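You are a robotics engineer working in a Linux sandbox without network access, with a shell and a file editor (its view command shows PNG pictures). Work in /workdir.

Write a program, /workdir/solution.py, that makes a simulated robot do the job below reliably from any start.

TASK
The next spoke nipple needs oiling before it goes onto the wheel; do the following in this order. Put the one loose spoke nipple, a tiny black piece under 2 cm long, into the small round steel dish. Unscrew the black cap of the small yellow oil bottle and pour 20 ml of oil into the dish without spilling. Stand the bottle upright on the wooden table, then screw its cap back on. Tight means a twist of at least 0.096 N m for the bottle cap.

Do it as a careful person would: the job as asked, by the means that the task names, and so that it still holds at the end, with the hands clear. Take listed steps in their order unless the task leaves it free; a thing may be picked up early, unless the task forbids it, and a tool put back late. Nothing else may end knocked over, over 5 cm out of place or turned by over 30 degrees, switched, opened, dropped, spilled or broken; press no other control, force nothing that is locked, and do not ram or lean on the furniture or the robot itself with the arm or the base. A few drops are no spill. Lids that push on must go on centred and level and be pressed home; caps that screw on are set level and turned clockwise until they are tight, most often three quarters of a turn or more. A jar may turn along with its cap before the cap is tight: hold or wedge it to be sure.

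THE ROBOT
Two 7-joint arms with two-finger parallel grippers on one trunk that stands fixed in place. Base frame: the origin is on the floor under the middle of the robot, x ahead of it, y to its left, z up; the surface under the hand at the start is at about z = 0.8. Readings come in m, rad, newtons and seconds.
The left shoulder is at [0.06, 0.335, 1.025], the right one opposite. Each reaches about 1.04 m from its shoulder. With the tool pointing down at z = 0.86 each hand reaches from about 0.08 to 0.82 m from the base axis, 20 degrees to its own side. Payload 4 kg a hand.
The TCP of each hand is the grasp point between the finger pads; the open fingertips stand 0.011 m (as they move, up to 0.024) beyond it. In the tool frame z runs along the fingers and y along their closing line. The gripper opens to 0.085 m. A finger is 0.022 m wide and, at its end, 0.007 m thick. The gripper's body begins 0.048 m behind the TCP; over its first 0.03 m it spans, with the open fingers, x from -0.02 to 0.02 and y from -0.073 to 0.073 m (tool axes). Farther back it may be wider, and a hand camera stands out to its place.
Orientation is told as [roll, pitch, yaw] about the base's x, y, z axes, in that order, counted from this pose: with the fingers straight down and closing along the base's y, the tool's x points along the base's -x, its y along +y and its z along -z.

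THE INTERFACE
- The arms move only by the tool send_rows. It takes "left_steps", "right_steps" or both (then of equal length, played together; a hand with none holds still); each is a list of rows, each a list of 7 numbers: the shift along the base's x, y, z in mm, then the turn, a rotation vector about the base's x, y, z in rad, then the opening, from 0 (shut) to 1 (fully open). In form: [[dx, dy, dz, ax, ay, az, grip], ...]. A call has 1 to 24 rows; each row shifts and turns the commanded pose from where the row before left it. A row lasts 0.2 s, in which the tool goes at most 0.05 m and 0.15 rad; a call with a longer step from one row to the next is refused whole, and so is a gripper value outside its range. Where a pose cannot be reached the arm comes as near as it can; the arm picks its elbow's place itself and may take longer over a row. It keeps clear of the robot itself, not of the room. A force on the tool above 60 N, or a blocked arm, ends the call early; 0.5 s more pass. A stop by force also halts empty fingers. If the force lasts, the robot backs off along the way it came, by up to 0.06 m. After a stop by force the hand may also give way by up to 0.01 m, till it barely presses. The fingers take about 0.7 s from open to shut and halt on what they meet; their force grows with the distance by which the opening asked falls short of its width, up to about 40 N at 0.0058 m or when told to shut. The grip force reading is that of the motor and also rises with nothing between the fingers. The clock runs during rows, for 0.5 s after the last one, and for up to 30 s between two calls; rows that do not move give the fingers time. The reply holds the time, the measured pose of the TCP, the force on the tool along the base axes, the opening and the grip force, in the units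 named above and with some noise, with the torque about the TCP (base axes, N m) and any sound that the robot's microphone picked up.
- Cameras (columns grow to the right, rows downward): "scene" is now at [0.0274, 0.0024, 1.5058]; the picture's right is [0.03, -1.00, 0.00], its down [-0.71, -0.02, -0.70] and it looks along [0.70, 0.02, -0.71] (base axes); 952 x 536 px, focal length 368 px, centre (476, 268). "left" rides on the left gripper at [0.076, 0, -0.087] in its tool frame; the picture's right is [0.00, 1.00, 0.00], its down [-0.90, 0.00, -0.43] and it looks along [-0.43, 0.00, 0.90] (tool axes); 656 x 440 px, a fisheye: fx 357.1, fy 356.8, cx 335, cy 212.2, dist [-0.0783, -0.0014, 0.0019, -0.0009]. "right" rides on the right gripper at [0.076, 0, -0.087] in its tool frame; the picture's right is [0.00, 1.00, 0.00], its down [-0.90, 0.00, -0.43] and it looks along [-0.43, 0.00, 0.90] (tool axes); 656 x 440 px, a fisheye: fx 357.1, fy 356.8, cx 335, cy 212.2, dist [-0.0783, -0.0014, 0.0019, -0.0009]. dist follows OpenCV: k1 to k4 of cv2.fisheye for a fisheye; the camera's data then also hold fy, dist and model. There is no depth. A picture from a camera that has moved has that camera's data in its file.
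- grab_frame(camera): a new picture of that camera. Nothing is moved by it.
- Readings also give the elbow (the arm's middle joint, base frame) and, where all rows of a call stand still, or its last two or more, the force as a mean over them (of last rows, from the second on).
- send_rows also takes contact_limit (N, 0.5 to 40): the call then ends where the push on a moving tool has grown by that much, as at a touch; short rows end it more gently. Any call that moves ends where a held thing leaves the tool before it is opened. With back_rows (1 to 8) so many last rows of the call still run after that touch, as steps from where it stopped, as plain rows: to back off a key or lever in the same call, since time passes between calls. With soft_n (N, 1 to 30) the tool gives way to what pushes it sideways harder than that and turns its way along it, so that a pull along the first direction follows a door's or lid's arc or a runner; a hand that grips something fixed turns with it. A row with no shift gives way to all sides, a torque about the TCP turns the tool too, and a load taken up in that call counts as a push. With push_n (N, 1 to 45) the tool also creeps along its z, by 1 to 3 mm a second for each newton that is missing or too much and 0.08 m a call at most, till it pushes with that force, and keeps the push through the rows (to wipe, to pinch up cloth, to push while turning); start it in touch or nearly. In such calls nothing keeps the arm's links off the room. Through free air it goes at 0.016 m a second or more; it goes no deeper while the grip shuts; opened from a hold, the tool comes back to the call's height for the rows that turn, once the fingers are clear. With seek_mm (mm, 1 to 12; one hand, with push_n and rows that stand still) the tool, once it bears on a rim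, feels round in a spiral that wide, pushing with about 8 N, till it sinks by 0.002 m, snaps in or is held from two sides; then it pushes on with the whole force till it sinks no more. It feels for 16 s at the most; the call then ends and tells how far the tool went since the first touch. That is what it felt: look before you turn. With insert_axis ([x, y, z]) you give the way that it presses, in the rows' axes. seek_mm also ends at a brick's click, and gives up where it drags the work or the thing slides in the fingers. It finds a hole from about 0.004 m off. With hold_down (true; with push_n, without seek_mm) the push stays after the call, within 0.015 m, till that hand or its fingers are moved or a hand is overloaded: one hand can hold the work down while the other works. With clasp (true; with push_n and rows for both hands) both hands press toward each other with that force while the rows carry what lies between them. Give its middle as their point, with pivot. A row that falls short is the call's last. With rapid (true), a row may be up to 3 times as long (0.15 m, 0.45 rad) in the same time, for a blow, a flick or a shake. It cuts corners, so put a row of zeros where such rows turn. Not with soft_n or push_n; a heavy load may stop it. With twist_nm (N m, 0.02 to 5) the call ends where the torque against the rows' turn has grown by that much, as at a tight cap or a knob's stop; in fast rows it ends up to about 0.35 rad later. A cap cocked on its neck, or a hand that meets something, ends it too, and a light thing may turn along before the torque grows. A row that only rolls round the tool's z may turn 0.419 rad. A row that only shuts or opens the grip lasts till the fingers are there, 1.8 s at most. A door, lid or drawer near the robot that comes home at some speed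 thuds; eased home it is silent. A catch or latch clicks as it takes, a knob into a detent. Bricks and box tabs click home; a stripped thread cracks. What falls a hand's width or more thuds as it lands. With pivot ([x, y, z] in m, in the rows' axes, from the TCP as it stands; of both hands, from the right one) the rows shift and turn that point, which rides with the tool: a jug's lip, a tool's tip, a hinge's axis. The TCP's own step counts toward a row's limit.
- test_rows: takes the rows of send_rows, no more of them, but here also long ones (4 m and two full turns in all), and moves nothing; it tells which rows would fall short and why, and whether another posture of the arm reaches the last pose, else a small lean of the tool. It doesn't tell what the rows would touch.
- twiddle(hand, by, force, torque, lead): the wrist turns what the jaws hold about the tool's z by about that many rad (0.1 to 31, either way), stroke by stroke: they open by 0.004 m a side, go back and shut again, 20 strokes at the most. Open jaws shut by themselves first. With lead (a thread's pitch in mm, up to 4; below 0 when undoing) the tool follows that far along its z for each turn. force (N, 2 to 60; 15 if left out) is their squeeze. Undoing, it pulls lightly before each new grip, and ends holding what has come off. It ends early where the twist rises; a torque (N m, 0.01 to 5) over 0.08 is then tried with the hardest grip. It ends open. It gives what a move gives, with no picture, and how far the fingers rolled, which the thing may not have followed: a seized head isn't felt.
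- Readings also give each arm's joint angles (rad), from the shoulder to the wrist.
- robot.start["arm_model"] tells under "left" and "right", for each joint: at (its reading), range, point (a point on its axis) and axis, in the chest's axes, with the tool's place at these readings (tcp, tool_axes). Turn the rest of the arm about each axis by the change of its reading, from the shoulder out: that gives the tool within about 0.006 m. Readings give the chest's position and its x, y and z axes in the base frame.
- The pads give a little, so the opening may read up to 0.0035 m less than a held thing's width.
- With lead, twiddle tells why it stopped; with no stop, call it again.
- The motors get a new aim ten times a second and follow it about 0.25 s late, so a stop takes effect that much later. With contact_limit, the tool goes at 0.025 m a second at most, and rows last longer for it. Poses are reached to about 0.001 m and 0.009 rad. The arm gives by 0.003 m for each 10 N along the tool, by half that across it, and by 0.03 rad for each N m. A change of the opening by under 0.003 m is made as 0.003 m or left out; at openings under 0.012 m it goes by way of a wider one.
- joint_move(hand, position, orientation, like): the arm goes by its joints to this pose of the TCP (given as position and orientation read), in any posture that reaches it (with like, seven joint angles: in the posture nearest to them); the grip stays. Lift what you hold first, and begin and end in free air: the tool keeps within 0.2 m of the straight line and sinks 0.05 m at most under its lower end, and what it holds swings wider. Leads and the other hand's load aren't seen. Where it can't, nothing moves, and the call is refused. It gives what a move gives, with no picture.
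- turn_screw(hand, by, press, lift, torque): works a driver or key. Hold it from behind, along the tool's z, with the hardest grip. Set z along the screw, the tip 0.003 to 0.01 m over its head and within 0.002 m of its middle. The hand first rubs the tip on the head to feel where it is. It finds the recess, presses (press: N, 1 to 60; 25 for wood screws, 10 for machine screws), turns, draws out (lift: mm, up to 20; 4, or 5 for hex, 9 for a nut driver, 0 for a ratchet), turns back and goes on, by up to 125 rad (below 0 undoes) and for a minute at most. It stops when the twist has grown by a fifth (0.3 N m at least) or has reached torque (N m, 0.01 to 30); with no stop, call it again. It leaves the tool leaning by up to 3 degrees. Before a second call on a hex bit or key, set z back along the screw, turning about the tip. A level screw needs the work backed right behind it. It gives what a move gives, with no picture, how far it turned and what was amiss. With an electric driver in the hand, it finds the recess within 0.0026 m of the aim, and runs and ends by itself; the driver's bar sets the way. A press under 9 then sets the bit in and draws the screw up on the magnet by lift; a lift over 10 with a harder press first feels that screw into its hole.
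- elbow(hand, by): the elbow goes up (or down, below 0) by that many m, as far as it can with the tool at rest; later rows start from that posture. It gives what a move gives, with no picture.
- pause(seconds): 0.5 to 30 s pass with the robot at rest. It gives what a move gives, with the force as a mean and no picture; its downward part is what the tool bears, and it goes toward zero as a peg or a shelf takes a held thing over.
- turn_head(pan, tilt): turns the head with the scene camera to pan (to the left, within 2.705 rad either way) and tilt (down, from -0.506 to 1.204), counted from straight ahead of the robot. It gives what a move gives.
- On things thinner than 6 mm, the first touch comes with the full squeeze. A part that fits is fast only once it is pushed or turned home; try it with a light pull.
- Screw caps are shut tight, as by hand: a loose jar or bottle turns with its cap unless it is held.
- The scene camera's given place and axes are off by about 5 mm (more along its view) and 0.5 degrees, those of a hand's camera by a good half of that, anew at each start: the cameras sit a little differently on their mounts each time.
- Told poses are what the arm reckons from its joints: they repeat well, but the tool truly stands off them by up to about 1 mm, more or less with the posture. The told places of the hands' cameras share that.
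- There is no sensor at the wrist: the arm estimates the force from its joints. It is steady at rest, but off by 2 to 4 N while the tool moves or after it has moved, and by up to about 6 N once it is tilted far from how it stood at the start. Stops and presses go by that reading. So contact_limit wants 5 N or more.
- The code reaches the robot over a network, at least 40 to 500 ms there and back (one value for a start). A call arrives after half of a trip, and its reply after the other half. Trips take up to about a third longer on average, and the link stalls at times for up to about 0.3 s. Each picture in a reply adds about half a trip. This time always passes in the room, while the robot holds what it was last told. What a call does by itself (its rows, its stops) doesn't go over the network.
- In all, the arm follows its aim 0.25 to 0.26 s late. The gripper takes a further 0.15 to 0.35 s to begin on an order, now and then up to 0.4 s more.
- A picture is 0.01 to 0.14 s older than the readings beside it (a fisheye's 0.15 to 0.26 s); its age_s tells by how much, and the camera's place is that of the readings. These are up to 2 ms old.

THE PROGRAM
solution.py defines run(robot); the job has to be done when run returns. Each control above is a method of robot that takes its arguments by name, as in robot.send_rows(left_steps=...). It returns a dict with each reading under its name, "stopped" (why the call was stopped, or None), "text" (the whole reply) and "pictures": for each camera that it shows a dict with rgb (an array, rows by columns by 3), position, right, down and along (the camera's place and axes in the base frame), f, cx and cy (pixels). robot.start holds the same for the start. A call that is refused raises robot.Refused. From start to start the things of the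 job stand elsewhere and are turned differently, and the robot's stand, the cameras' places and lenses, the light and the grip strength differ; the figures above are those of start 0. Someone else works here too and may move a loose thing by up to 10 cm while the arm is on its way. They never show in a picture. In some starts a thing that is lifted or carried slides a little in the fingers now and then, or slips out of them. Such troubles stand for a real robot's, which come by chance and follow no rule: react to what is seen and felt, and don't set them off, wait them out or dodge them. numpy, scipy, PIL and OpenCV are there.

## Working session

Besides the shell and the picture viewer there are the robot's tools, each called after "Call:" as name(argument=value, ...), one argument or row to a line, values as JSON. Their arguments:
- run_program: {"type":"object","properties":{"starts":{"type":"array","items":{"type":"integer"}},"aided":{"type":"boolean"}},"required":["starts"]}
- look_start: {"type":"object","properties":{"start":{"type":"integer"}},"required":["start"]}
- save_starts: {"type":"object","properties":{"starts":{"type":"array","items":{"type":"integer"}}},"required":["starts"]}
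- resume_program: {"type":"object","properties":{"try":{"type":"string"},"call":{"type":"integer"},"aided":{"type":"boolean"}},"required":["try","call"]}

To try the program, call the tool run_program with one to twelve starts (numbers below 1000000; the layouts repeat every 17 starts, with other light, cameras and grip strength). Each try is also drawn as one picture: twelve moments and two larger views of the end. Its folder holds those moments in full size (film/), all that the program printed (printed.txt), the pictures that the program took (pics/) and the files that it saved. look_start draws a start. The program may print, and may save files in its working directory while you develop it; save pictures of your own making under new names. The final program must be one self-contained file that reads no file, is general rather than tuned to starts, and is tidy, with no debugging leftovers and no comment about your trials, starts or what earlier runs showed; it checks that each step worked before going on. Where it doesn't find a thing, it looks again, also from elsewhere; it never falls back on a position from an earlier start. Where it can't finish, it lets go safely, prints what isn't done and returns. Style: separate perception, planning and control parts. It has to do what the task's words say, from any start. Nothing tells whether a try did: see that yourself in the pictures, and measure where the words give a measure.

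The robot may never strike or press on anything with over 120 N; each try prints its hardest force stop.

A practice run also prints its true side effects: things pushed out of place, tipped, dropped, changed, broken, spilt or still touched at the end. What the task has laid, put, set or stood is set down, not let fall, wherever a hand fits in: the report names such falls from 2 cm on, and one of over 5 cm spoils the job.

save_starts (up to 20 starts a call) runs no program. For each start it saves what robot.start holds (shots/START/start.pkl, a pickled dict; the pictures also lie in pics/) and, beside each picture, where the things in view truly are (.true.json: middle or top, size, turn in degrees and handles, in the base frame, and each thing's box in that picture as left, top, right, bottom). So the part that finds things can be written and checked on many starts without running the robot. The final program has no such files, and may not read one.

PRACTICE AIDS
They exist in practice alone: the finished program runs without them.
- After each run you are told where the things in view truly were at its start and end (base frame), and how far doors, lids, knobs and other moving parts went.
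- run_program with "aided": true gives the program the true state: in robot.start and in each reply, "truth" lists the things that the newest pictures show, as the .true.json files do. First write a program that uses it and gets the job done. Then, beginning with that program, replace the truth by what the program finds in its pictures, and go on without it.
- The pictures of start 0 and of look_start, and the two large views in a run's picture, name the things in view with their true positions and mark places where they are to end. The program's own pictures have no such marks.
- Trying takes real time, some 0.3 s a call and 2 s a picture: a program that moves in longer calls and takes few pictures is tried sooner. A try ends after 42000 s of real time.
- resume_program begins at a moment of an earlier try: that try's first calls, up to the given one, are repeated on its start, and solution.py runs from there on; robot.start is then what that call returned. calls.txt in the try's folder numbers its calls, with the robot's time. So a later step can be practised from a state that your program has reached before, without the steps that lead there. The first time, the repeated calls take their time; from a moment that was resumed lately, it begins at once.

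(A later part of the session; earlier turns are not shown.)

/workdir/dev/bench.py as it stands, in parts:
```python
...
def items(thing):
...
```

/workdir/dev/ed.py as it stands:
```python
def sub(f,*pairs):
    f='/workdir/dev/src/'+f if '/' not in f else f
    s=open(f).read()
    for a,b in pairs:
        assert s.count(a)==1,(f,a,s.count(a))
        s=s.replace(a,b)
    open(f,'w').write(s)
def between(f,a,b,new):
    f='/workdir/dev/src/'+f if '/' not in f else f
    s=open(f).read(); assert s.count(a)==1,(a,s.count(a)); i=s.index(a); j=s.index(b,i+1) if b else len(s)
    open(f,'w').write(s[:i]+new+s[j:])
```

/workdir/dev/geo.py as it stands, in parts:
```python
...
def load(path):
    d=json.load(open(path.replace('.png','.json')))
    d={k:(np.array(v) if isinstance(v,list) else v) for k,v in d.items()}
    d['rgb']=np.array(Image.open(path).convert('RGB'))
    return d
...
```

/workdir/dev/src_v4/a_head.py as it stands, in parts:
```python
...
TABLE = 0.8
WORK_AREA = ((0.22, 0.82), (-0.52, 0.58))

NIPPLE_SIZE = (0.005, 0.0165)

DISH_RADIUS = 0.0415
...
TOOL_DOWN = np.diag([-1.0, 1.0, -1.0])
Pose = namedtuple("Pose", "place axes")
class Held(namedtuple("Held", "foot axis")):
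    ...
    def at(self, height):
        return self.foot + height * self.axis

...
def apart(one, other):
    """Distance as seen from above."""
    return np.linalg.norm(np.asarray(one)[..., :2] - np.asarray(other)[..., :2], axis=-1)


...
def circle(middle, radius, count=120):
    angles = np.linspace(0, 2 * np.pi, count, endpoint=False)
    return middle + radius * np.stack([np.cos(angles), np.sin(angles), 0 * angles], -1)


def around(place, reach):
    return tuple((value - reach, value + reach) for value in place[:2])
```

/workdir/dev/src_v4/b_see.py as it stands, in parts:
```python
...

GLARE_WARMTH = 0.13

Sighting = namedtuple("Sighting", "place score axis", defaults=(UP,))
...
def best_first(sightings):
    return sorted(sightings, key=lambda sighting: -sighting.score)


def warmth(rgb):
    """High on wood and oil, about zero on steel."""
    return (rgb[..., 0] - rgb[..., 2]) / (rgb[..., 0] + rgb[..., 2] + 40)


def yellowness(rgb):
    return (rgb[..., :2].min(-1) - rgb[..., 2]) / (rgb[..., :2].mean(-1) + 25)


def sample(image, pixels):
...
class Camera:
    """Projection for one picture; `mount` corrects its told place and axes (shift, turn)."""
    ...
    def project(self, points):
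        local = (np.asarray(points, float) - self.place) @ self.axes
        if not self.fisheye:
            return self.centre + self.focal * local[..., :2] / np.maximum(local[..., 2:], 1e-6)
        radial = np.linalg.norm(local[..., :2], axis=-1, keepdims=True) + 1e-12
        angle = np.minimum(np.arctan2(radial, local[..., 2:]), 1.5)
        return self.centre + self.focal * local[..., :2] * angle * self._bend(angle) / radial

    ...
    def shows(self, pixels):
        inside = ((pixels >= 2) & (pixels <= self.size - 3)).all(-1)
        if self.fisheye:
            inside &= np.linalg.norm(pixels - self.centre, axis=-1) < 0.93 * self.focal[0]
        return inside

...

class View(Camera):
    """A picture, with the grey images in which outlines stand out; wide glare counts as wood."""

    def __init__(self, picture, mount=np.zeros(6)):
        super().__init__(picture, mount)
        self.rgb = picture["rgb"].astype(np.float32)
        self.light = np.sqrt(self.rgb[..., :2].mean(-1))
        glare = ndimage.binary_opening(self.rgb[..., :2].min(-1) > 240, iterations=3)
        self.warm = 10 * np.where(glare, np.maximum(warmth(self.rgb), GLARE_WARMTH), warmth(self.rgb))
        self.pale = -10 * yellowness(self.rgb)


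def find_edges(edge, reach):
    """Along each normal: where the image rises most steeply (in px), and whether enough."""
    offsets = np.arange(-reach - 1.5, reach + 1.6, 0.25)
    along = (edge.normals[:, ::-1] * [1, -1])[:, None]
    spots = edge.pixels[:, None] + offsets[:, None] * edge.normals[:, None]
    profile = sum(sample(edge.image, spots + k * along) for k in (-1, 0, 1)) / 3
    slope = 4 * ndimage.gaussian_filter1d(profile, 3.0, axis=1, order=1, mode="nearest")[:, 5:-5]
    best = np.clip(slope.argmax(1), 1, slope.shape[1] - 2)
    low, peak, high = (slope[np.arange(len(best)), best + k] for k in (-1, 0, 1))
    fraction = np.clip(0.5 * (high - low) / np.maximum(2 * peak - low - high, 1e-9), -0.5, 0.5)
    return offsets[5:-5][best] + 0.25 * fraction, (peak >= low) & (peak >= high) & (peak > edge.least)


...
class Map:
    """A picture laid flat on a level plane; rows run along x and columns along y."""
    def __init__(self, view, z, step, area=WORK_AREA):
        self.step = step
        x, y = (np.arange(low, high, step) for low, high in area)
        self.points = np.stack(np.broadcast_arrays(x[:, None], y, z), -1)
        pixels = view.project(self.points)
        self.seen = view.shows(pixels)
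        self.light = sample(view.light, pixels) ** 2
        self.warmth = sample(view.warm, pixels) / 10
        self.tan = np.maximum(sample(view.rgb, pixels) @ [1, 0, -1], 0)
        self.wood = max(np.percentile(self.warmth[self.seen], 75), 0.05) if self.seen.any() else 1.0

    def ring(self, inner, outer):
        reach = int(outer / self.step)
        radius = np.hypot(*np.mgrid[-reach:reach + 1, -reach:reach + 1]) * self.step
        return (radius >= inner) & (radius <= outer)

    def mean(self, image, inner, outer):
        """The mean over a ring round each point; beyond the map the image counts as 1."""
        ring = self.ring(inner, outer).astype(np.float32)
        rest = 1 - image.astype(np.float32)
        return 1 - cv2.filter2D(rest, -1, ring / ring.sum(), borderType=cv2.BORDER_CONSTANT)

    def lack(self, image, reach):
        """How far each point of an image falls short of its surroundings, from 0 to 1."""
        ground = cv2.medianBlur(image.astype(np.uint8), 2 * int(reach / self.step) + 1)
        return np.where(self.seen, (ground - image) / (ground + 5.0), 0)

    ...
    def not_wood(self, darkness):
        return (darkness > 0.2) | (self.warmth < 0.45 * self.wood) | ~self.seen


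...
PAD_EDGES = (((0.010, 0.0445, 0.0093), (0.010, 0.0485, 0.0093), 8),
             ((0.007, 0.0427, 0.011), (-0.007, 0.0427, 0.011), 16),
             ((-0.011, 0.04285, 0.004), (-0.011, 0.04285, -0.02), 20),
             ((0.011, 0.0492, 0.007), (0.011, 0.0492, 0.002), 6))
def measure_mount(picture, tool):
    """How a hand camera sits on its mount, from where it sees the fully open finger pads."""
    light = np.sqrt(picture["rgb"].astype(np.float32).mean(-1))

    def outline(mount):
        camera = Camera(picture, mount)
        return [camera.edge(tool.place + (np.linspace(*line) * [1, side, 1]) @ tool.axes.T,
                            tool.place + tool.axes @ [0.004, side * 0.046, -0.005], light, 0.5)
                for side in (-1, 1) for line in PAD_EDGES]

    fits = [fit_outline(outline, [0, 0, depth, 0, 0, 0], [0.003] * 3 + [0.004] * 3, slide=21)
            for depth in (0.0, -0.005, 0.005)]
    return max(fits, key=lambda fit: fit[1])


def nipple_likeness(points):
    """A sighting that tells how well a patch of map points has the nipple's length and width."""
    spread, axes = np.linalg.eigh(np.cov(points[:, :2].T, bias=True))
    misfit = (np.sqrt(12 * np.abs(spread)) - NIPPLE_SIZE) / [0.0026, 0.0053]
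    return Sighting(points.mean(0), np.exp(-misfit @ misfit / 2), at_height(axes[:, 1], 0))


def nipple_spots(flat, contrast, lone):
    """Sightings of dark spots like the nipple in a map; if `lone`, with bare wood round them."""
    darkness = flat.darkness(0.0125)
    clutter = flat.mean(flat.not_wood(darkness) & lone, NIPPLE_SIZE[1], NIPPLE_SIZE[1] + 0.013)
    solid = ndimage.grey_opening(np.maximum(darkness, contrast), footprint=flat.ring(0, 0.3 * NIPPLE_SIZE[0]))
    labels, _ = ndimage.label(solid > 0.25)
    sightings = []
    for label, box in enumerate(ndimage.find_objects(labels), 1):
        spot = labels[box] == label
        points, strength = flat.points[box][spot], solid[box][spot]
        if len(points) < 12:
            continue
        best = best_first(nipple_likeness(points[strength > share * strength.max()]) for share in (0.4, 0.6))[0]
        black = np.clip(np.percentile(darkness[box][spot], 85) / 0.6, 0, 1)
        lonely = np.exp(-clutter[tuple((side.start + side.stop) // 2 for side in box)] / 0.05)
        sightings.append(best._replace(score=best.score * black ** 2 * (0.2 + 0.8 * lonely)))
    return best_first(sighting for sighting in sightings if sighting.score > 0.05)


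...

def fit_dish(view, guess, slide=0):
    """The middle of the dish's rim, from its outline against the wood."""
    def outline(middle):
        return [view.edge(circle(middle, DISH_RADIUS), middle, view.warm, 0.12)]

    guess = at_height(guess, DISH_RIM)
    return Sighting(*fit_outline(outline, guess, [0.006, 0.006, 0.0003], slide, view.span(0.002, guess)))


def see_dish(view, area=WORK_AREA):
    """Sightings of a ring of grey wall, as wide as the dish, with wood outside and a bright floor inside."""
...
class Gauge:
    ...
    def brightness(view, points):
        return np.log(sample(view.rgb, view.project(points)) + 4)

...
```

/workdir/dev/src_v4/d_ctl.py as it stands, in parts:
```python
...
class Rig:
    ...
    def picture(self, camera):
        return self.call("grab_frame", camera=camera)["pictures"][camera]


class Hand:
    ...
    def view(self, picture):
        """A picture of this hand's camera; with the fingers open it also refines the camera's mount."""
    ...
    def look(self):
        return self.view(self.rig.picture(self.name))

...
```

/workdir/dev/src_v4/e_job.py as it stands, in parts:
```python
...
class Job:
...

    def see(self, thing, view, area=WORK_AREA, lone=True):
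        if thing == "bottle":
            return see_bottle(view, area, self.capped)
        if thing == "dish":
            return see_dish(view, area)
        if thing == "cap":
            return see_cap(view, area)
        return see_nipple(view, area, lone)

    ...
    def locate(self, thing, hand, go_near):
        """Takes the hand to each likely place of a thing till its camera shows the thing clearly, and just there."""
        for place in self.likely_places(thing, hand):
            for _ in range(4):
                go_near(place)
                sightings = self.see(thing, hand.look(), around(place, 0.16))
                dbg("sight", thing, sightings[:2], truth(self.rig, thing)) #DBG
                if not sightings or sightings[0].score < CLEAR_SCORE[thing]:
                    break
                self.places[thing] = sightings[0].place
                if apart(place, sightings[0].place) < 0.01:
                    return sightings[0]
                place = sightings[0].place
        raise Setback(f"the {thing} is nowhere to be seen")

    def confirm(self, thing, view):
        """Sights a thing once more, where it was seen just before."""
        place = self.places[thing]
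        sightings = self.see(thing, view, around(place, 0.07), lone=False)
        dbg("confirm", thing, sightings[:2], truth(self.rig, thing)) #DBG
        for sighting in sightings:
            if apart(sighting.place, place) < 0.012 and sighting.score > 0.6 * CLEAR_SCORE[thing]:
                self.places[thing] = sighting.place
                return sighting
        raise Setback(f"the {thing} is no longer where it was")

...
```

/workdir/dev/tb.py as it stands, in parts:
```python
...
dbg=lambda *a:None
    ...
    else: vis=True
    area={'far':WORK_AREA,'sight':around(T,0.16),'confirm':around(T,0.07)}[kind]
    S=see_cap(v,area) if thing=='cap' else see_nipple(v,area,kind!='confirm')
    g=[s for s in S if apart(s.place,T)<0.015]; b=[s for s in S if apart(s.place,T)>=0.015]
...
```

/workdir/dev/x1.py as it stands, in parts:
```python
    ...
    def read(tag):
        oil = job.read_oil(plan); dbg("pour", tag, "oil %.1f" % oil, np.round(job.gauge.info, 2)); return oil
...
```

```bash
cd /workdir/dev; cat > cast.py <<'E'
import glob,sys,os,pickle
from geo import load
exec(open('/workdir/dev/src_v4/a_head.py').read()+open('/workdir/dev/src_v4/b_see.py').read())
np.set_printoptions(precision=3,suppress=True,linewidth=200)
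def wood(pic):
    c=Camera(pic); pts=np.stack(np.meshgrid(np.arange(0.33,0.7,0.01),np.arange(-0.35,0.4,0.01),[TABLE]),-1).reshape(-1,3)
    px=c.project(pts); px=px[c.shows(px)]
    if len(px)<50: return np.full(4,np.nan)
    rgb=sample(pic['rgb'].astype(np.float32),px); g=rgb[:,1]
    rgb=rgb[(g>0.6*np.percentile(g,75))&(rgb.max(1)<250)]
    return np.array([*np.median(rgb[:,::2]/rgb[:,1:2],0),np.median(rgb[:,1]),len(rgb)])
def finger(pic):
    r=pic['rgb'][400:430,300:370].reshape(-1,3).astype(float).mean(0); return np.array([r[0]/r[1],r[2]/r[1],r[1]])
if __name__=='__main__':
    seen={}
    for p in glob.glob('/workdir/shots/*/pics/000_*.png')+glob.glob('/workdir/runs/*/pics/000_*.png'):
        s=p.split('/')[3].split('start')[-1]; cam=p.split('_')[-1][:-4]
        if (s,cam) in seen: continue
        pic=load(p); seen[s,cam]=np.r_[wood(pic)[:3],finger(pic) if cam!='scene' else np.full(3,np.nan)]
    for cam in ('left','right','scene'):
        A=np.array([v for k,v in seen.items() if k[1]==cam]); print(cam,len(A)); 
        print(np.percentile(np.c_[A,A[:,0]/A[:,1]],[0,1,5,25,50,75,95,99,100],axis=0).T)
    L=sorted(seen.items(),key=lambda kv:kv[1][0]/kv[1][1])
    for k,v in L[:14]+L[-8:]: print(k,v)
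    pickle.dump(seen,open('/tmp/cast.pkl','wb'))
E
python3 cast.py; cat > t_.py <<'E'
from cast import *
for d in ('029_start2010','029_start2006','027_start73'):
    for cam in ('right','left'):
        print(d,cam,' '.join('%.2f/%.2f/%d'%tuple(wood(load(p))[:3]) for p in sorted(glob.glob(f'/workdir/runs/{d}/pics/*_{cam}.png'))[:22] if not np.isnan(wood(load(p))[0])))
E
python3 t_.py
```

```text
left 139
[[  1.041   1.061   1.074   1.11    1.126   1.15    1.19    1.22    1.25 ]
 [  0.723   0.733   0.757   0.781   0.802   0.822   0.856   0.868   0.871]
 [118.156 127.093 132.84  144.718 153.    164.284 181.059 191.193 205.66 ]
 [  0.612   0.672   0.791   1.024   1.076   1.109   1.146   1.19    1.213]
 [  0.755   0.776   0.794   0.834   0.851   0.89    0.928   0.954   0.964]
 [ 44.419  48.147  57.09   85.747 116.01  143.83  168.283 185.014 190.678]
 [  1.213   1.234   1.269   1.354   1.413   1.477   1.566   1.645   1.729]]
right 139
[[  0.96    1.034   1.061   1.1     1.121   1.137   1.18    1.204   1.222]
 [  0.749   0.755   0.777   0.801   0.819   0.841   0.876   0.887   0.896]
 [148.903 151.648 159.639 173.483 185.017 195.602 210.265 213.105 213.581]
 [  0.96    1.015   1.038   1.083   1.107   1.127   1.165   1.178   1.189]
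 [  0.757   0.761   0.778   0.807   0.837   0.867   0.901   0.92    0.958]
 [ 38.119  45.405  61.74  118.022 159.575 182.998 213.507 224.422 248.348]
 [  1.071   1.17    1.218   1.31    1.366   1.412   1.518   1.594   1.619]]
scene 139
[[  1.019   1.024   1.046   1.096   1.122   1.139   1.171   1.2     1.213]
 [  0.73    0.758   0.772   0.804   0.82    0.845   0.873   0.896   0.918]
 [115.742 128.522 137.226 151.406 162.694 170.042 189.266 202.005 210.35 ]
 [    nan     nan     nan     nan     nan     nan     nan     nan     nan]
 [    nan     nan     nan     nan     nan     nan     nan     nan     nan]
 [    nan     nan     nan     nan     nan     nan     nan     nan     nan]
 [  1.11    1.144   1.219   1.298   1.361   1.412   1.511   1.575   1.591]]
('2010', 'right') [  0.96    0.896 204.562   0.96    0.894 208.811]
('63', 'scene') [  1.019   0.918 158.443     nan     nan     nan]
('3049', 'scene') [  1.023   0.899 150.885     nan     nan     nan]
('35', 'scene') [  1.026   0.89  168.797     nan     nan     nan]
('3011', 'right') [  1.03    0.882 187.685   1.03    0.895 160.361]
('10', 'right') [  1.045   0.89  206.547   1.043   0.895 193.917]
('7', 'right') [  1.039   0.88  192.995   1.04    0.89  160.292]
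('56', 'right') [  1.044   0.88  211.021   1.01    0.91  248.348]
('3051', 'scene') [  1.039   0.873 163.188     nan     nan     nan]
('2007', 'scene') [  1.041   0.872 154.279     nan     nan     nan]
('10', 'scene') [  1.067   0.891 151.293     nan     nan     nan]
('3049', 'right') [  1.045   0.871 172.436   1.026   0.9    86.666]
('3033', 'scene') [  1.053   0.869 146.445     nan     nan     nan]
('69', 'left') [  1.041   0.858 170.211   1.023   0.883 189.088]
('20', 'scene') [  1.161   0.73  148.686     nan     nan     nan]
('3028', 'left') [  1.213   0.761 146.16    1.171   0.824  78.556]
('3', 'left') [  1.188   0.741 138.373   1.023   0.845  71.528]
('73', 'right') [  1.21    0.749 188.984   1.175   0.8    56.985]
('9', 'left') [  1.211   0.749 153.59    1.161   0.82  146.691]
('3', 'right') [  1.222   0.755 191.766   1.116   0.767 215.959]
('3030', 'left') [  1.215   0.731 178.167   1.187   0.755 121.2  ]
('71', 'left') [  1.25    0.723 147.17    0.864   0.811  61.278]
029_start2010 right 0.96/0.90/204 0.96/0.90/186 0.96/0.90/187 0.96/0.90/174 0.97/0.88/180 0.96/0.90/183 0.96/0.90/189 0.96/0.89/177 0.96/0.88/180 0.96/0.90/181 0.96/0.89/177 0.96/0.90/180 0.97/0.88/185 0.96/0.90/195 0.96/0.89/177 0.96/0.90/196 0.96/0.88/173 0.96/0.89/180 0.96/0.91/185 0.96/0.90/176 0.96/0.88/183 0.96/0.90/188
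029_start2010 left 1.13/0.79/145 1.12/0.81/155 1.12/0.81/161 1.12/0.81/148 1.12/0.81/170 1.12/0.81/155
029_start2006 right 1.13/0.81/181 1.14/0.80/167 1.14/0.80/161 1.14/0.81/167 1.13/0.81/182 1.14/0.81/175 1.13/0.81/174 1.14/0.78/148 1.13/0.80/159 1.13/0.80/142 1.13/0.80/153 1.13/0.80/149 1.14/0.80/155 1.13/0.80/152 1.13/0.80/150 1.13/0.80/141 1.13/0.80/153 1.13/0.80/154 1.13/0.80/159 1.13/0.79/152 1.13/0.79/154 1.13/0.78/149
029_start2006 left 1.14/0.79/161 1.14/0.79/159 1.14/0.79/165 1.14/0.79/157 1.14/0.79/159 1.14/0.78/164 1.14/0.79/178 1.14/0.79/174 1.14/0.79/157 1.15/0.77/159 1.14/0.78/167 1.14/0.79/159 1.14/0.79/169 1.14/0.79/171
027_start73 right 1.21/0.75/188 1.21/0.75/185 1.21/0.75/179 1.22/0.74/165 1.23/0.72/132 1.21/0.75/155 1.21/0.75/170 1.21/0.76/174 1.21/0.75/182 1.21/0.75/168 1.22/0.73/158 1.22/0.74/160 1.21/0.75/173 1.21/0.75/184 1.21/0.75/186 1.20/0.76/184 1.22/0.75/182 1.21/0.76/181 1.21/0.76/190 1.22/0.74/175 1.21/0.75/178 1.22/0.74/181
027_start73 left 1.14/0.79/176 1.14/0.80/196 1.13/0.81/204 1.13/0.81/201 1.13/0.81/199 1.13/0.80/202 1.13/0.81/201 1.13/0.80/193 1.13/0.80/205 1.14/0.79/191 1.14/0.79/172 1.13/0.80/197 1.13/0.81/204 1.13/0.81/201 1.13/0.81/173 1.14/0.80/198 1.13/0.80/200 1.13/0.80/192 1.13/0.81/201 1.14/0.80/187 1.13/0.80/204 1.13/0.80/194
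```

```bash
cd /workdir/dev; python3 - <<'E'
from ed import *
between('b_see.py','class View(Camera)','def find_edges','''class View(Camera):
    """A picture balanced on the table's wood, with the grey images in which outlines stand out."""

    def __init__(self, picture, mount=np.zeros(6)):
        super().__init__(picture, mount)
        self.raw = picture["rgb"].astype(np.float32)
        self.rgb = self.raw * (WOOD_COLOUR / self.table_colour()).astype(np.float32)
        self.light = np.sqrt(self.raw[..., :2].mean(-1))
        glare = ndimage.binary_opening(self.raw[..., :2].min(-1) > 240, iterations=3)
        self.warm = 10 * np.where(glare, np.maximum(warmth(self.rgb), GLARE_WARMTH), warmth(self.rgb))
        self.pale = -10 * yellowness(self.rgb)

    def table_colour(self):
        """The usual colour, relative to its green, of the well lit parts of the table."""
        pixels = self.project(grid(TABLE_MIDDLE, TABLE, 0.01))
        colours = sample(self.raw, pixels)[self.shows(pixels)]
        colours = colours[(colours[:, 1] > 80) & (colours.max(1) < 250)]
        return np.median(colours / colours[:, 1:2], axis=0) if len(colours) > 100 else WOOD_COLOUR


''')
sub('b_see.py',('GLARE_WARMTH = 0.13\n','WOOD_COLOUR = np.array([1.125, 1.0, 0.81])\nGLARE_WARMTH = 0.13\n'),
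('''        x, y = (np.arange(low, high, step) for low, high in area)
        self.points = np.stack(np.broadcast_arrays(x[:, None], y, z), -1)
''','''        self.points = grid(area, z, step)
'''),
('np.log(sample(view.rgb, view.project(points)) + 4)','np.log(sample(view.raw, view.project(points)) + 4)'),
('''    def ring(self, inner, outer):''','''    def at(self, image, place):
        return image[tuple(np.round((place - self.points[0, 0])[:2] / self.step).astype(int))]

    def ring(self, inner, outer):'''))
between('b_see.py','def nipple_spots','def fit_dish','''def nipple_spots(flat, contrast=0.0):
    """Sightings of spots like the nipple in a map, outlined by their darkness or by another contrast."""
    darkness = flat.darkness(0.0125)
    solid = ndimage.grey_opening(np.maximum(darkness, contrast), footprint=flat.ring(0, 0.3 * NIPPLE_SIZE[0]))
    labels, _ = ndimage.label(solid > 0.25)
    for label, box in enumerate(ndimage.find_objects(labels), 1):
        spot = labels[box] == label
        points, strength = flat.points[box][spot], solid[box][spot]
        if len(points) >= 12:
            best = best_first(nipple_likeness(points[strength > share * strength.max()]) for share in (0.4, 0.6))[0]
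            yield best._replace(score=best.score * np.clip(np.percentile(darkness[box][spot], 85) / 0.6, 0, 1) ** 2)


def see_nipple(view, area=WORK_AREA, expected=None):
    """Sightings of the nipple with bare wood round it, or just where it is expected; its glints are colourless."""
    flat = Map(view, TABLE + 0.003, 0.001, area)
    clutter = flat.mean(flat.not_wood(flat.darkness(0.0125)), NIPPLE_SIZE[1], NIPPLE_SIZE[1] + 0.013)
    sightings = []
    for spot in nipple_spots(flat, flat.lack(flat.tan, 0.0125)):
        least = 0.55 if expected is not None and apart(spot.place, expected) < 0.012 else 0.2
        lonely = np.exp(-flat.at(clutter, spot.place) / 0.05)
        sightings.append(spot._replace(score=spot.score * (least + (1 - least) * lonely)))
    return best_first(sighting for sighting in sightings if sighting.score > 0.05)


def shows_nipple_in_dish(view, rim):
    spots = best_first(nipple_spots(Map(view, rim[2] - 0.01, 0.001, around(rim, 0.06))))
    dbg("in dish", spots[:3]) #DBG
    return any(apart(spot.place, rim) < 0.032 and spot.score > 0.42 for spot in spots)


''')
sub('a_head.py',('WORK_AREA = ((0.22, 0.82), (-0.52, 0.58))\n','WORK_AREA = ((0.22, 0.82), (-0.52, 0.58))\nTABLE_MIDDLE = ((0.33, 0.70), (-0.35, 0.40))\n'),
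('''def around(place, reach):''','''def grid(area, z, step):
    x, y = (np.arange(low, high, step) for low, high in area)
    return np.stack(np.broadcast_arrays(x[:, None], y, z), -1)


def around(place, reach):'''))
sub('e_job.py',('''    def see(self, thing, view, area=WORK_AREA, lone=True):
''','''    def see(self, thing, view, near=None):
        """Sightings of a thing in a picture, the best first: anywhere, or near a place."""
        area = WORK_AREA if near is None else around(near, 0.16)
'''),
('see_nipple(view, area, lone)','see_nipple(view, area, near)'),
('self.see(thing, hand.look(), around(place, 0.16))','self.see(thing, hand.look(), place)'),
('self.see(thing, view, around(place, 0.07), lone=False)','self.see(thing, view, place)'))
E
sed -i "s/see_nipple(v,area,kind!='confirm')/see_nipple(v,area,None if kind=='far' else T)/; s/'confirm':around(T,0.07)/'confirm':around(T,0.16)/" tb.py
cat > t_.py <<'E'
import glob
from geo import load
exec(open('src/a_head.py').read()+open('src/b_see.py').read())
class V(View):
    def __init__(s,p): Camera.__init__(s,p); s.raw=p['rgb'].astype(np.float32)
D=[]
for d in sorted(glob.glob('/workdir/runs/02[3-9]*')):
    for cam in ('left','right','scene'):
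        P=sorted(glob.glob(f'{d}/pics/*_{cam}.png')); C=np.array([V(load(p)).table_colour() for p in P])
        dev=np.log(C/C[0]); D+=[(abs(x[0]-x[2]),p,x) for x,p in zip(dev,P)]
D.sort(key=lambda x:-x[0]); print(len(D),np.percentile([x[0] for x in D],[50,90,99]))
for x in D[:8]: print(x)
E
python3 t_.py > /tmp/o1 & python3 tdet.py > /tmp/o2; wait; cat /tmp/o1; grep -E "^(2010|3[0-9]{3}|[ndb] )" /tmp/o2 | cut -c1-130
```

```text
1641 [0.01051659 0.03255963 0.07924411]
(np.float32(0.17021123), '/workdir/runs/023_start56/pics/008_right.png', array([ 0.05626898,  0.        , -0.11394225], dtype=float32))
(np.float32(0.14337993), '/workdir/runs/023_start56/pics/005_right.png', array([ 0.04586647,  0.        , -0.09751346], dtype=float32))
(np.float32(0.1364367), '/workdir/runs/023_start56/pics/010_right.png', array([ 0.04412841,  0.        , -0.0923083 ], dtype=float32))
(np.float32(0.12622233), '/workdir/runs/023_start56/pics/126_right.png', array([ 0.04215019,  0.        , -0.08407214], dtype=float32))
(np.float32(0.12388644), '/workdir/runs/023_start56/pics/100_right.png', array([ 0.04414654,  0.        , -0.07973991], dtype=float32))
(np.float32(0.11460094), '/workdir/runs/023_start56/pics/059_right.png', array([ 0.04170379,  0.        , -0.07289715], dtype=float32))
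(np.float32(0.10962594), '/workdir/runs/023_start56/pics/150_right.png', array([ 0.02607446,  0.        , -0.08355148], dtype=float32))
(np.float32(0.10822961), '/workdir/runs/023_start56/pics/093_right.png', array([ 0.03663129,  0.        , -0.07159832], dtype=float32))
2010 q 0.89 1.00 | n 91/14 99/14 87/36 OK | d 81/25 80/68 78/33 OK | b 100/ 0 95/ 0 94/ 0 OK 1.5s
3001 q 0.91 0.96 | n 71/ 8 65/14 81/22 OK | d 81/19 79/22 95/ 0 OK | b 89/ 0 56/ 0 77/ 0 OK 1.5s
3002 q 0.89 0.88 | n 98/23 93/17 54/13 OK | d 91/23 76/21 87/15 OK | b 100/ 0 79/ 0 100/30 OK 1.3s
3003 q 0.71 0.96 | n 98/14 97/22 98/19 OK | d 91/18 85/10 89/ 0 OK | b 100/ 0 67/ 0 95/35 OK 1.3s
3004 q 0.89 1.00 | n 29/11 62/10 15/13 OK | d 65/21 78/65 80/37 OK | b 98/ 0 65/ 0 95/28 OK 1.3s
3005 q 0.91 1.00 | n 11/ 9 96/19 96/21 OK | d 95/ 0 70/20 65/38 OK | b 99/ 0 86/ 0 88/30 OK 1.4s
3006 q 0.82 0.88 | n 66/12 72/ 9 87/18 OK | d 76/17 75/ 0 87/29 OK | b 100/ 0 67/ 0 95/ 0 OK 1.3s
3007 q 0.98 0.99 | n 50/ 8 80/16 86/20 OK | d 69/23 73/35 69/22 OK | b 100/ 0 96/ 0 100/46 OK 1.5s
3008 q 0.88 1.00 | n 80/11 78/11 88/23 OK | d 85/24 83/12 85/13 OK | b 95/ 0 97/ 0 71/34 OK 1.5s
3009 q 0.84 1.00 | n 95/24 58/ 9 93/19 OK | d 72/20 85/25 75/33 OK | b 99/ 0 63/ 0 84/32 OK 1.5s
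3010 q 0.89 1.00 | n 77/10 96/14  0/88 OK | d 93/28 75/21 84/ 3 OK | b 78/ 0 83/ 0 82/ 0 OK 1.5s
3011 q 1.00 0.94 | n 82/10 89/13 69/24 OK | d 90/24 95/ 0 79/24 OK | b 77/ 0 82/ 0 90/36 OK 1.4s
3012 q 0.80 1.00 | n 45/ 8 88/30 63/19 OK | d 65/21 67/ 0 81/ 0 OK | b 100/ 0 63/ 0 91/ 0 OK 1.3s
3013 q 0.83 1.00 | n 86/16 92/15 91/20 OK | d 86/23 97/25 75/30 OK | b 99/ 0 100/ 0 99/ 0 OK 1.3s
3014 q 0.78 1.00 | n 45/18 96/12 65/17 OK | d 69/27 72/28 80/15 OK | b 92/ 0 71/ 0 80/45 OK 1.5s
3015 q 0.87 0.97 | n 99/22 72/17 97/18 OK | d 85/28 74/32 68/13 OK | b 87/ 0 83/ 0 82/ 0 OK 1.3s
3016 q 0.87 0.98 | n 96/17 98/17 64/10 OK | d 99/31 70/34 91/ 0 OK | b 100/ 0 80/ 0 88/41 OK 1.4s
3017 q 0.91 1.00 | n 89/12 84/18 88/17 OK | d 80/17 80/18 83/17 OK | b 50/ 0 88/ 0 100/ 0 OK 1.2s
3018 q 0.94 1.00 | n 59/14 61/19 78/19 OK | d 65/10 78/28 81/25 OK | b 84/ 0 75/ 0 82/34 OK 1.2s
3019 q 0.95 1.00 | n 83/14 74/ 9 89/30 OK | d 81/30 60/64 78/35 OK | b 100/ 0 84/ 0 100/42 OK 1.3s
3020 q 0.84 1.00 | n 99/19 87/15 72/15 OK | d 94/10 87/33 91/ 0 OK | b 100/ 0 68/ 0 80/34 OK 1.4s
3021 q 0.90 0.94 | n 25/ 9 76/13 35/19 OK | d 78/ 0 86/16 85/17 OK | b 86/ 0 73/29 80/42 OK 1.4s
3022 q 0.90 1.00 | n 56/16 92/20 68/18 OK | d 80/ 0 75/25 73/ 0 OK | b 100/ 0 85/ 0 100/28 OK 1.2s
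3023 q 0.81 0.95 | n 51/12 72/12 92/14 OK | d 86/25 80/31 80/ 0 OK | b 100/ 0 76/ 0 99/28 OK 1.3s
3024 q 0.96 1.00 | n 63/14 97/17 67/19 OK | d 61/14 66/30 76/19 OK | b 100/28 84/ 0 100/39 OK 1.4s
3025 q 0.96 1.00 | n 97/ 9 84/19 91/26 OK | d 91/23 85/31 72/ 0 OK | b 100/ 0 98/ 0 77/29 OK 1.4s
3026 q 0.82 1.00 | n 51/15 98/15 92/19 OK | d 63/28 79/29 60/21 OK | b 95/ 0 78/ 0 72/30 OK 1.4s
3027 q 0.82 0.99 | n 28/ 6 94/12 85/16 OK | d 61/26 69/31 80/30 OK | b 73/ 0 85/26 94/25 OK 1.3s
3028 q 0.98 1.00 | n 56/ 9 99/21 90/29 OK | d 75/20 69/ 0 83/29 OK | b 70/ 0 92/ 0 85/31 OK 1.4s
3029 q 0.88 0.92 | n 63/12 98/15 95/19 OK | d 61/28 77/ 0 85/35 OK | b 100/ 0 71/ 0 82/28 OK 1.3s
3030 q 0.97 1.00 | n 66/17 41/11 87/37 OK | d 80/24 69/20 63/42 OK | b 100/ 0 93/ 0 100/35 OK 1.5s
3031 q 0.88 0.92 | n 99/17 99/13 63/13 OK | d 98/23 62/24 71/27 OK | b 100/ 0 83/ 0 91/31 OK 1.3s
3032 q 0.85 1.00 | n 93/11 92/15 69/15 OK | d 83/20 78/ 0 79/ 0 OK | b 93/ 0 88/ 0 82/31 OK 1.4s
3033 q 0.98 1.00 | n 97/16 95/16 59/11 OK | d 85/21 80/ 0 90/35 OK | b 100/ 0 85/ 0 80/26 OK 1.4s
3034 q 0.89 0.99 | n 99/17 92/19 66/29 OK | d 89/21 74/ 0 82/ 0 OK | b 100/ 0 100/ 0 100/32 OK 1.4s
3035 q 0.80 1.00 | n 94/14 98/16 53/16 OK | d 90/ 9 89/ 0 75/31 OK | b 88/ 0 90/ 0 79/30 OK 1.4s
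3036 q 1.00 0.98 | n 95/13 75/ 6 86/18 OK | d 90/22 65/ 0 89/20 OK | b 100/ 0 77/ 0 100/34 OK 1.5s
3037 q 0.93 0.92 | n 99/13 44/ 9 87/19 OK | d 91/10 72/63 91/17 OK | b 100/ 0 60/ 0 100/28 OK 1.4s
3038 q 0.93 1.00 | n 35/15 48/25 21/18 OK | d 85/24 70/30 80/23 OK | b 99/ 0 76/ 0 80/34 OK 1.4s
3039 q 0.84 1.00 | n 81/18 78/19 94/19 OK | d 100/ 0 81/19 82/26 OK | b 100/ 0 84/ 0 99/ 0 OK 1.3s
3040 q 0.82 0.46 | n 66/11 99/18 90/17 OK | d 95/25 79/14 71/48 OK | b 99/ 0 59/ 0 99/41 OK 1.3s
3041 q 1.00 1.00 | n 90/19 57/ 7 76/20 OK | d 72/17 65/28 90/31 OK | b 100/28 74/ 0 93/42 OK 1.4s
3042 q 0.93 1.00 | n 67/13 72/ 8 79/14 OK | d 90/26 80/25 84/20 OK | b 80/ 0 100/ 0 76/32 OK 1.3s
3043 q 0.92 1.00 | n 90/17 56/ 8 81/20 OK | d 78/ 0 86/ 0 60/ 0 OK | b 92/ 0 65/ 0 81/28 OK 1.5s
3044 q 0.91 1.00 | n 97/18 85/17 97/15 OK | d 90/10 68/16 88/33 OK | b 97/ 0 72/ 0 86/ 0 OK 1.3s
3045 q 0.46 1.00 | n 87/14 98/19 37/12 OK | d 85/30 75/18 91/45 OK | b 78/ 0 82/ 0 84/40 OK 1.5s
3046 q 0.98 0.99 | n 40/11 99/19 83/34 OK | d 67/45 77/ 0 84/31 OK | b 100/ 0 77/ 0 82/27 OK 1.5s
3047 q 0.81 1.00 | n 98/19 98/17 69/26 OK | d 69/22 76/ 0 62/22 OK | b 100/ 0 100/ 0 100/ 0 OK 1.3s
3048 q 0.80 1.00 | n 79/19 99/17 65/14 OK | d 85/31 78/16 76/19 OK | b 84/ 0 79/ 0 91/ 0 OK 1.5s
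3049 q 0.88 0.99 | n 74/15 85/18 62/11 OK | d 70/ 0 86/15 80/26 OK | b 92/ 0 91/ 0 90/ 0 OK 1.3s
3050 q 0.96 1.00 | n 92/21 99/16 58/19 OK | d 87/22 84/46 90/33 OK | b 96/ 0 78/ 0 73/28 OK 1.5s
3051 q 0.93 0.95 | n 99/27 87/19 36/15 OK | d 85/24 89/30 99/25 OK | b 100/ 0 88/ 0 100/37 OK 1.5s
3052 q 0.98 1.00 | n 98/14 98/13 98/20 OK | d 85/28 86/18 85/22 OK | b 93/ 0 90/ 0 75/28 OK 1.5s
3053 q 0.91 1.00 | n 98/12 84/13 98/31 OK | d 91/22 76/66 85/25 OK | b 99/ 0 83/ 0 100/43 OK 1.5s
3054 q 0.97 1.00 | n 97/16 63/14 83/19 OK | d 60/22 79/ 0 84/ 0 OK | b 96/ 0 67/ 0 100/43 OK 1.4s
3055 q 0.90 1.00 | n 23/ 6 57/11 42/18 OK | d 64/23 62/29 74/ 0 OK | b 100/ 0 84/ 0 84/26 OK 1.2s
3056 q 0.78 1.00 | n 64/11 96/13 78/19 OK | d 84/ 0 87/16 75/30 OK | b 100/ 0 86/ 0 100/34 OK 1.3s
3057 q 0.87 0.96 | n 70/14 56/16 90/18 OK | d 89/22 72/ 0 82/22 OK | b 100/ 0 69/ 0 99/31 OK 1.2s
3058 q 1.00 1.00 | n 80/18 74/14 49/31 OK | d 87/25 62/31 75/31 OK | b 100/ 0 96/ 0 100/37 OK 1.4s
3059 q 0.97 0.99 | n 68/13 98/17 82/17 OK | d 81/35 70/37 80/27 OK | b 70/ 0 97/ 0 65/34 OK 1.4s
n [1.8 3.6 8.8]
d [2.2 4.2 7.2]
b [1.7 3.6 8.9]
```

```bash
cd /workdir/dev; cat > t_.py <<'E'
import glob,pickle,json
from PIL import Image,ImageDraw
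exec(open('src/a_head.py').read()+open('src/b_see.py').read())
dbg=lambda *a:None
np.set_printoptions(precision=3,suppress=True,linewidth=200)
def pose(d,h): return Pose(np.array(d[h+'_position']),Rotation.from_euler('xyz',d[h+'_orientation']).as_matrix()@TOOL_DOWN)
out=Image.new('RGB',(656*3,880))
for k,(s,h) in enumerate([(3040,'right'),(3045,'left'),(2010,'right'),(3004,'right'),(3019,'right'),(3053,'right')]):
    d=pickle.load(open(f'/workdir/shots/{s}/start.pkl','rb')); p=d['pictures'][h]; tool=pose(d,h)
    m,q=measure_mount(p,tool); v=View(p,m); print(s,m*1000,q,[(x.place,round(x.score,2)) for x in see_dish(v)])
    im=Image.fromarray(np.clip(v.rgb,0,255).astype(np.uint8)); D=ImageDraw.Draw(im)
    for side in (-1,1):
        for line in PAD_EDGES:
            for x,y in v.project(tool.place + (np.linspace(*line) * [1, side, 1]) @ tool.axes.T): D.point((x,y),fill=(255,0,0))
    for x in see_dish(v)[:2]:
        for a,b in v.project(circle(x.place,DISH_RADIUS,40)): D.ellipse((a-1,b-1,a+1,b+1),fill=(255,0,255))
    out.paste(im,(656*(k%3),440*(k//3)))
out.save('/tmp/a.png')
M=[]
for f in glob.glob('/workdir/shots/*/start.pkl'):
    d=pickle.load(open(f,'rb'))
    for h in ('left','right'):
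        m,q=measure_mount(d['pictures'][h],pose(d,h))
        if q>0.6: M.append(m*1000)
print(np.percentile(M,[0,5,50,95,100],axis=0),np.std(M,0))
E
python3 t_.py
```

```text
3040 [-0.651  4.581 -3.137 -0.545  1.192  1.635] 0.46 [(array([ 0.38 , -0.002,  0.82 ]), 0.79), (array([ 0.676, -0.253,  0.82 ]), np.float32(0.15))]
3045 [ 0.168  0.013 -6.896  0.186  1.011  2.753] 0.46 [(array([ 0.427, -0.03 ,  0.82 ]), 0.85), (array([0.686, 0.004, 0.82 ]), np.float32(0.31)), (array([0.299, 0.139, 0.82 ]), np.float32(0.1))]
2010 [-2.851  0.145  3.102  0.369  1.919  7.867] 1.0 [(array([0.514, 0.129, 0.82 ]), 0.81), (array([0.806, 0.528, 0.82 ]), 0.68), (array([ 0.693, -0.301,  0.82 ]), 0.3)]
3004 [ 0.557  0.237 -4.282  0.582 -0.681 -1.524] 1.0 [(array([ 0.486, -0.143,  0.82 ]), 0.78), (array([0.81 , 0.538, 0.82 ]), np.float32(0.65)), (array([ 0.682, -0.308,  0.82 ]), 0.16)]
3019 [-2.128  3.28   2.034  0.07  -0.978 -2.286] 1.0 [(array([0.808, 0.53 , 0.82 ]), 0.64), (array([ 0.431, -0.15 ,  0.82 ]), 0.61), (array([ 0.667, -0.377,  0.82 ]), 0.29)]
3053 [ 2.244 -0.855  7.915  0.648  1.52   1.269] 1.0 [(array([ 0.43 , -0.149,  0.82 ]), 0.77), (array([0.805, 0.53 , 0.82 ]), 0.67), (array([ 0.772, -0.49 ,  0.82 ]), 0.1)]
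[[ -4.249  -4.302 -10.935  -1.806  -1.746  -6.307]
 [ -2.92   -3.045  -6.953  -1.002  -1.095  -3.88 ]
 [  0.023   0.241  -0.197  -0.001   0.502   0.286]
 [  2.971   3.249   5.503   0.819   2.104   4.114]
 [  5.789   7.266   8.426   1.347   2.891   7.867]] [1.793 1.93  3.689 0.571 1.028 2.535]
```

View /tmp/a.png

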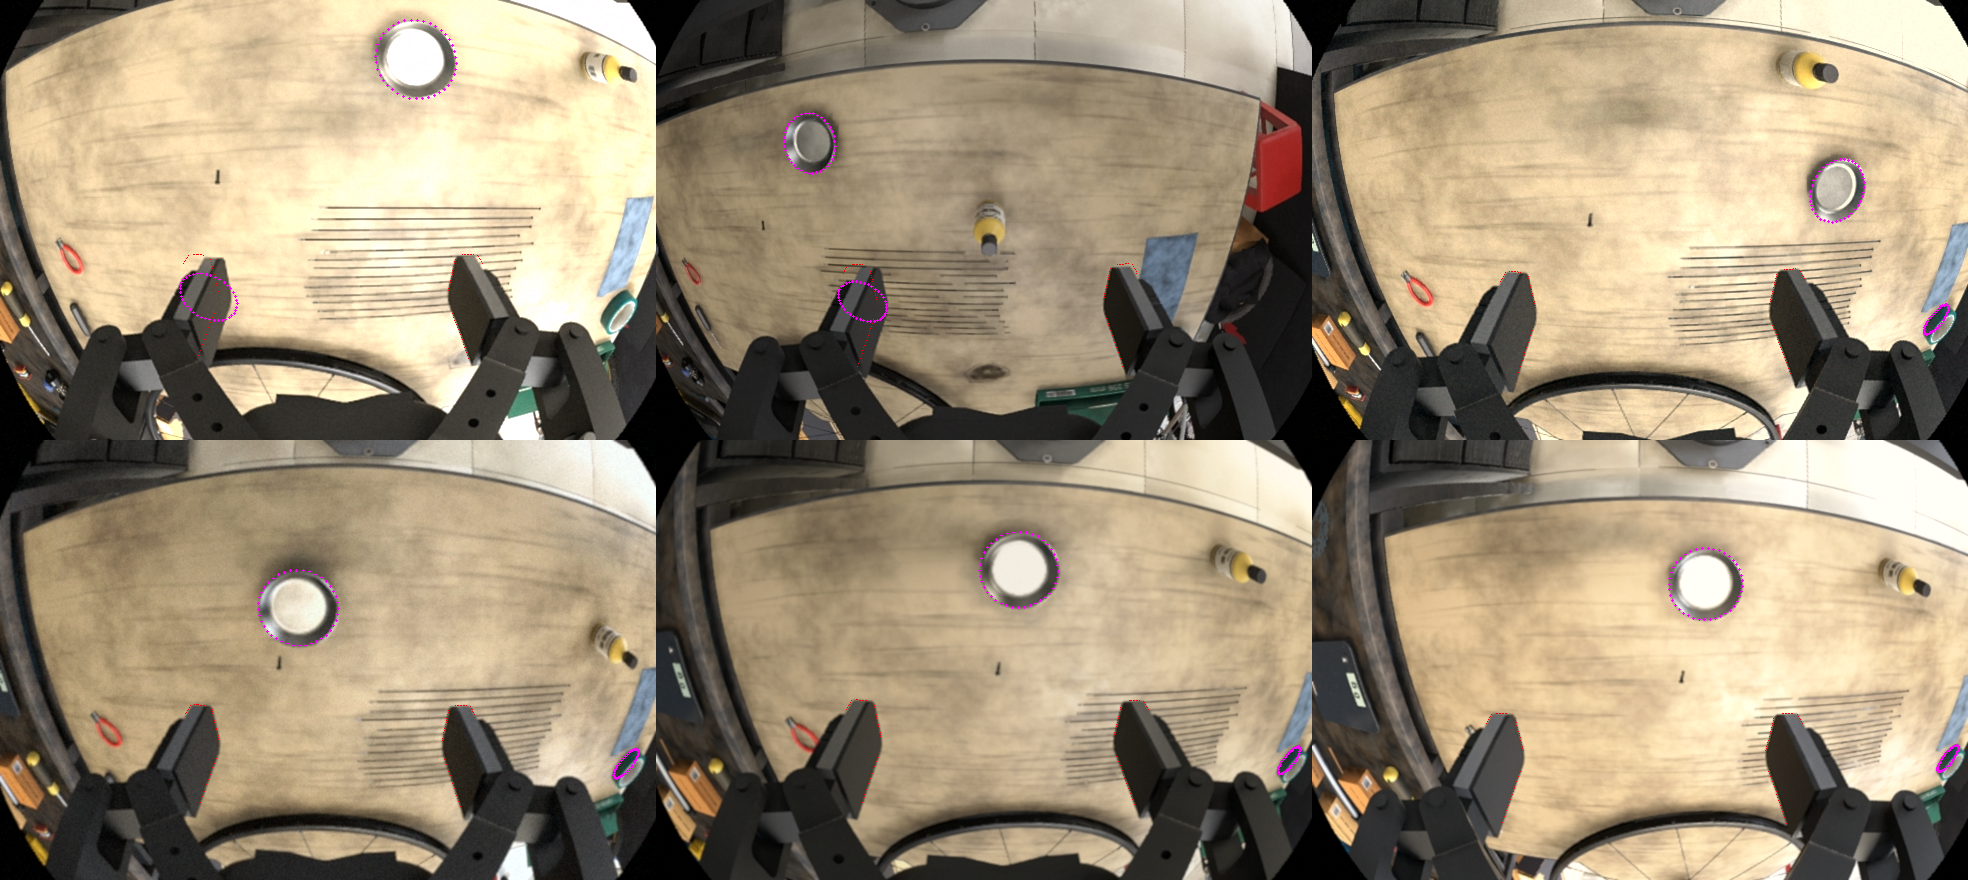

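```bash
cd /workdir/dev; python3 - <<'E'
from ed import *
sub('b_see.py',('''slide=21)
            for depth in (0.0, -0.005, 0.005)]''','''slide=30)
            for depth in (0.0, -0.005, 0.005, -0.01, 0.01, -0.015, 0.015)]'''))
E
cat > t_.py <<'E'
import glob,pickle,json,time
exec(open('src_v4/a_head.py').read()+open('src_v4/b_see.py').read()); old=measure_mount
exec(open('src/a_head.py').read()+open('src/b_see.py').read())
np.set_printoptions(precision=2,suppress=True,linewidth=200)
def pose(d,h): return Pose(np.array(d[h+'_position']),Rotation.from_euler('xyz',d[h+'_orientation']).as_matrix()@TOOL_DOWN)
Q=[];t=time.time()
for f in sorted(glob.glob('/workdir/shots/*/start.pkl')):
    d=pickle.load(open(f,'rb'))
    for h in ('left','right'):
        m,q=measure_mount(d['pictures'][h],pose(d,h)); m0,q0=old(d['pictures'][h],pose(d,h)); Q.append(q)
        if q<0.75 or np.abs(m-m0)[:3].max()>0.0006: print(f[15:20],h,m*1000,q,m0*1000,q0)
print(np.percentile(Q,[0,5,25,50]),(time.time()-t)/len(Q))
E
python3 t_.py > /tmp/o1 & (python3 tb.py src nipple 0.5 | grep -v "^    .* [2-9]\.[0-9]$"; python3 tb.py src cap) > /tmp/o2; wait; cat /tmp/o1 /tmp/o2
```

```text
13/st left [ 0.88  0.5   5.65 -0.33  0.67  0.56] 0.72 [ 0.88  0.51  5.65 -0.33  0.67  0.55] 0.72
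14/st left [1.18 0.97 2.61 0.16 1.07 0.16] 0.74 [1.18 0.97 2.61 0.16 1.07 0.16] 0.74
3003/ left [-1.99 -3.06  1.66  0.61  0.97  2.72] 0.71 [-1.99 -3.06  1.66  0.61  0.98  2.72] 0.71
3040/ right [ -3.07   2.89 -11.28  -0.33   0.79   3.07] 0.86 [-0.65  4.58 -3.14 -0.55  1.19  1.64] 0.46
3045/ left [ -2.02  -1.8  -13.35   0.55   1.05   1.89] 0.86 [ 0.17  0.01 -6.9   0.19  1.01  2.75] 0.46
31/st left [ 0.94  0.   -4.49  0.59 -0.33 -2.22] 0.7 [ 0.94  0.   -4.49  0.58 -0.33 -2.22] 0.7
[0.7  0.8  0.89 0.96] 0.3326172974644875
sight 105 true [0.26 0.76 0.89 0.97 0.99] false [0.15 0.18 0.2  0.2  0.27] err [0.9 1.9 2.6]
    027_start71/pics/026_right.png True 0.26 0.00 0.4
    027_start71/pics/031_right.png True 0.31 0.09 0.8
confirm 175 true [0.3  0.49 0.5  0.51 0.71] false [0.19 0.19 0.2  0.2  0.22] err [0.7 1.5 4. ]
    010_start0/pics/009_right.png True 0.49 0.20 0.5
    011_start11/pics/008_right.png True 0.48 0.19 0.7
    012_start33/pics/008_right.png True 0.49 0.18 0.3
    013_start44/pics/008_right.png True 0.49 0.17 0.4
    015_start31/pics/010_right.png True 0.50 0.19 1.2
    015_start32/pics/010_right.png True 0.48 0.19 0.7
    016_start51/pics/010_right.png True 0.48 0.16 0.6
    016_start52/pics/009_right.png True 0.49 0.18 0.5
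    016_start54/pics/011_right.png True 0.48 0.16 1.2
    016_start60/pics/010_right.png True 0.48 0.16 0.3
    016_start62/pics/010_right.png True 0.49 0.17 0.2
    019_start53/pics/009_right.png True 0.50 0.17 1.1
    019_start56/pics/010_right.png True 0.50 0.16 0.6
    023_start53/pics/009_right.png True 0.49 0.20 1.0
    023_start58/pics/010_right.png True 0.49 0.15 0.9
    024_start53/pics/009_right.png True 0.48 0.20 1.7
    024_start67/pics/010_right.png True 0.49 0.20 0.1
    025_start72/pics/010_right.png True 0.50 0.22 0.1
    026_start77/pics/033_right.png True 0.50 0.18 1.3
far 31 true [0.   0.23 0.31 0.66 0.85] false [0.18 0.2  0.2  0.22 0.28] err [ 2.5 14.7 14.8]
    011_start16/pics/005_left.png True 0.00 0.07 nan
    026_start73/pics/030_right.png True 0.30 0.19 1.2
    026_start73/pics/043_right.png True 0.33 0.18 1.1
    026_start73/pics/052_right.png True 0.31 0.20 0.8
    027_start71/pics/028_right.png True 0.21 0.19 0.8
sight 184 true [0.   0.11 0.78 0.93 0.97] false [0.25 0.32 0.35 0.37 0.68] err [1.1 1.9 7.5]
far 136 true [0.   0.   0.   0.85 0.96] false [0.36 0.43 0.49 0.52 1.  ] err [ 8.7 14.3 14.8]
confirm 35 true [0.62 0.7  0.8  0.83 0.93] false [0.31 0.37 0.41 0.42 0.43] err [0.8 1.7 5.6]
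```

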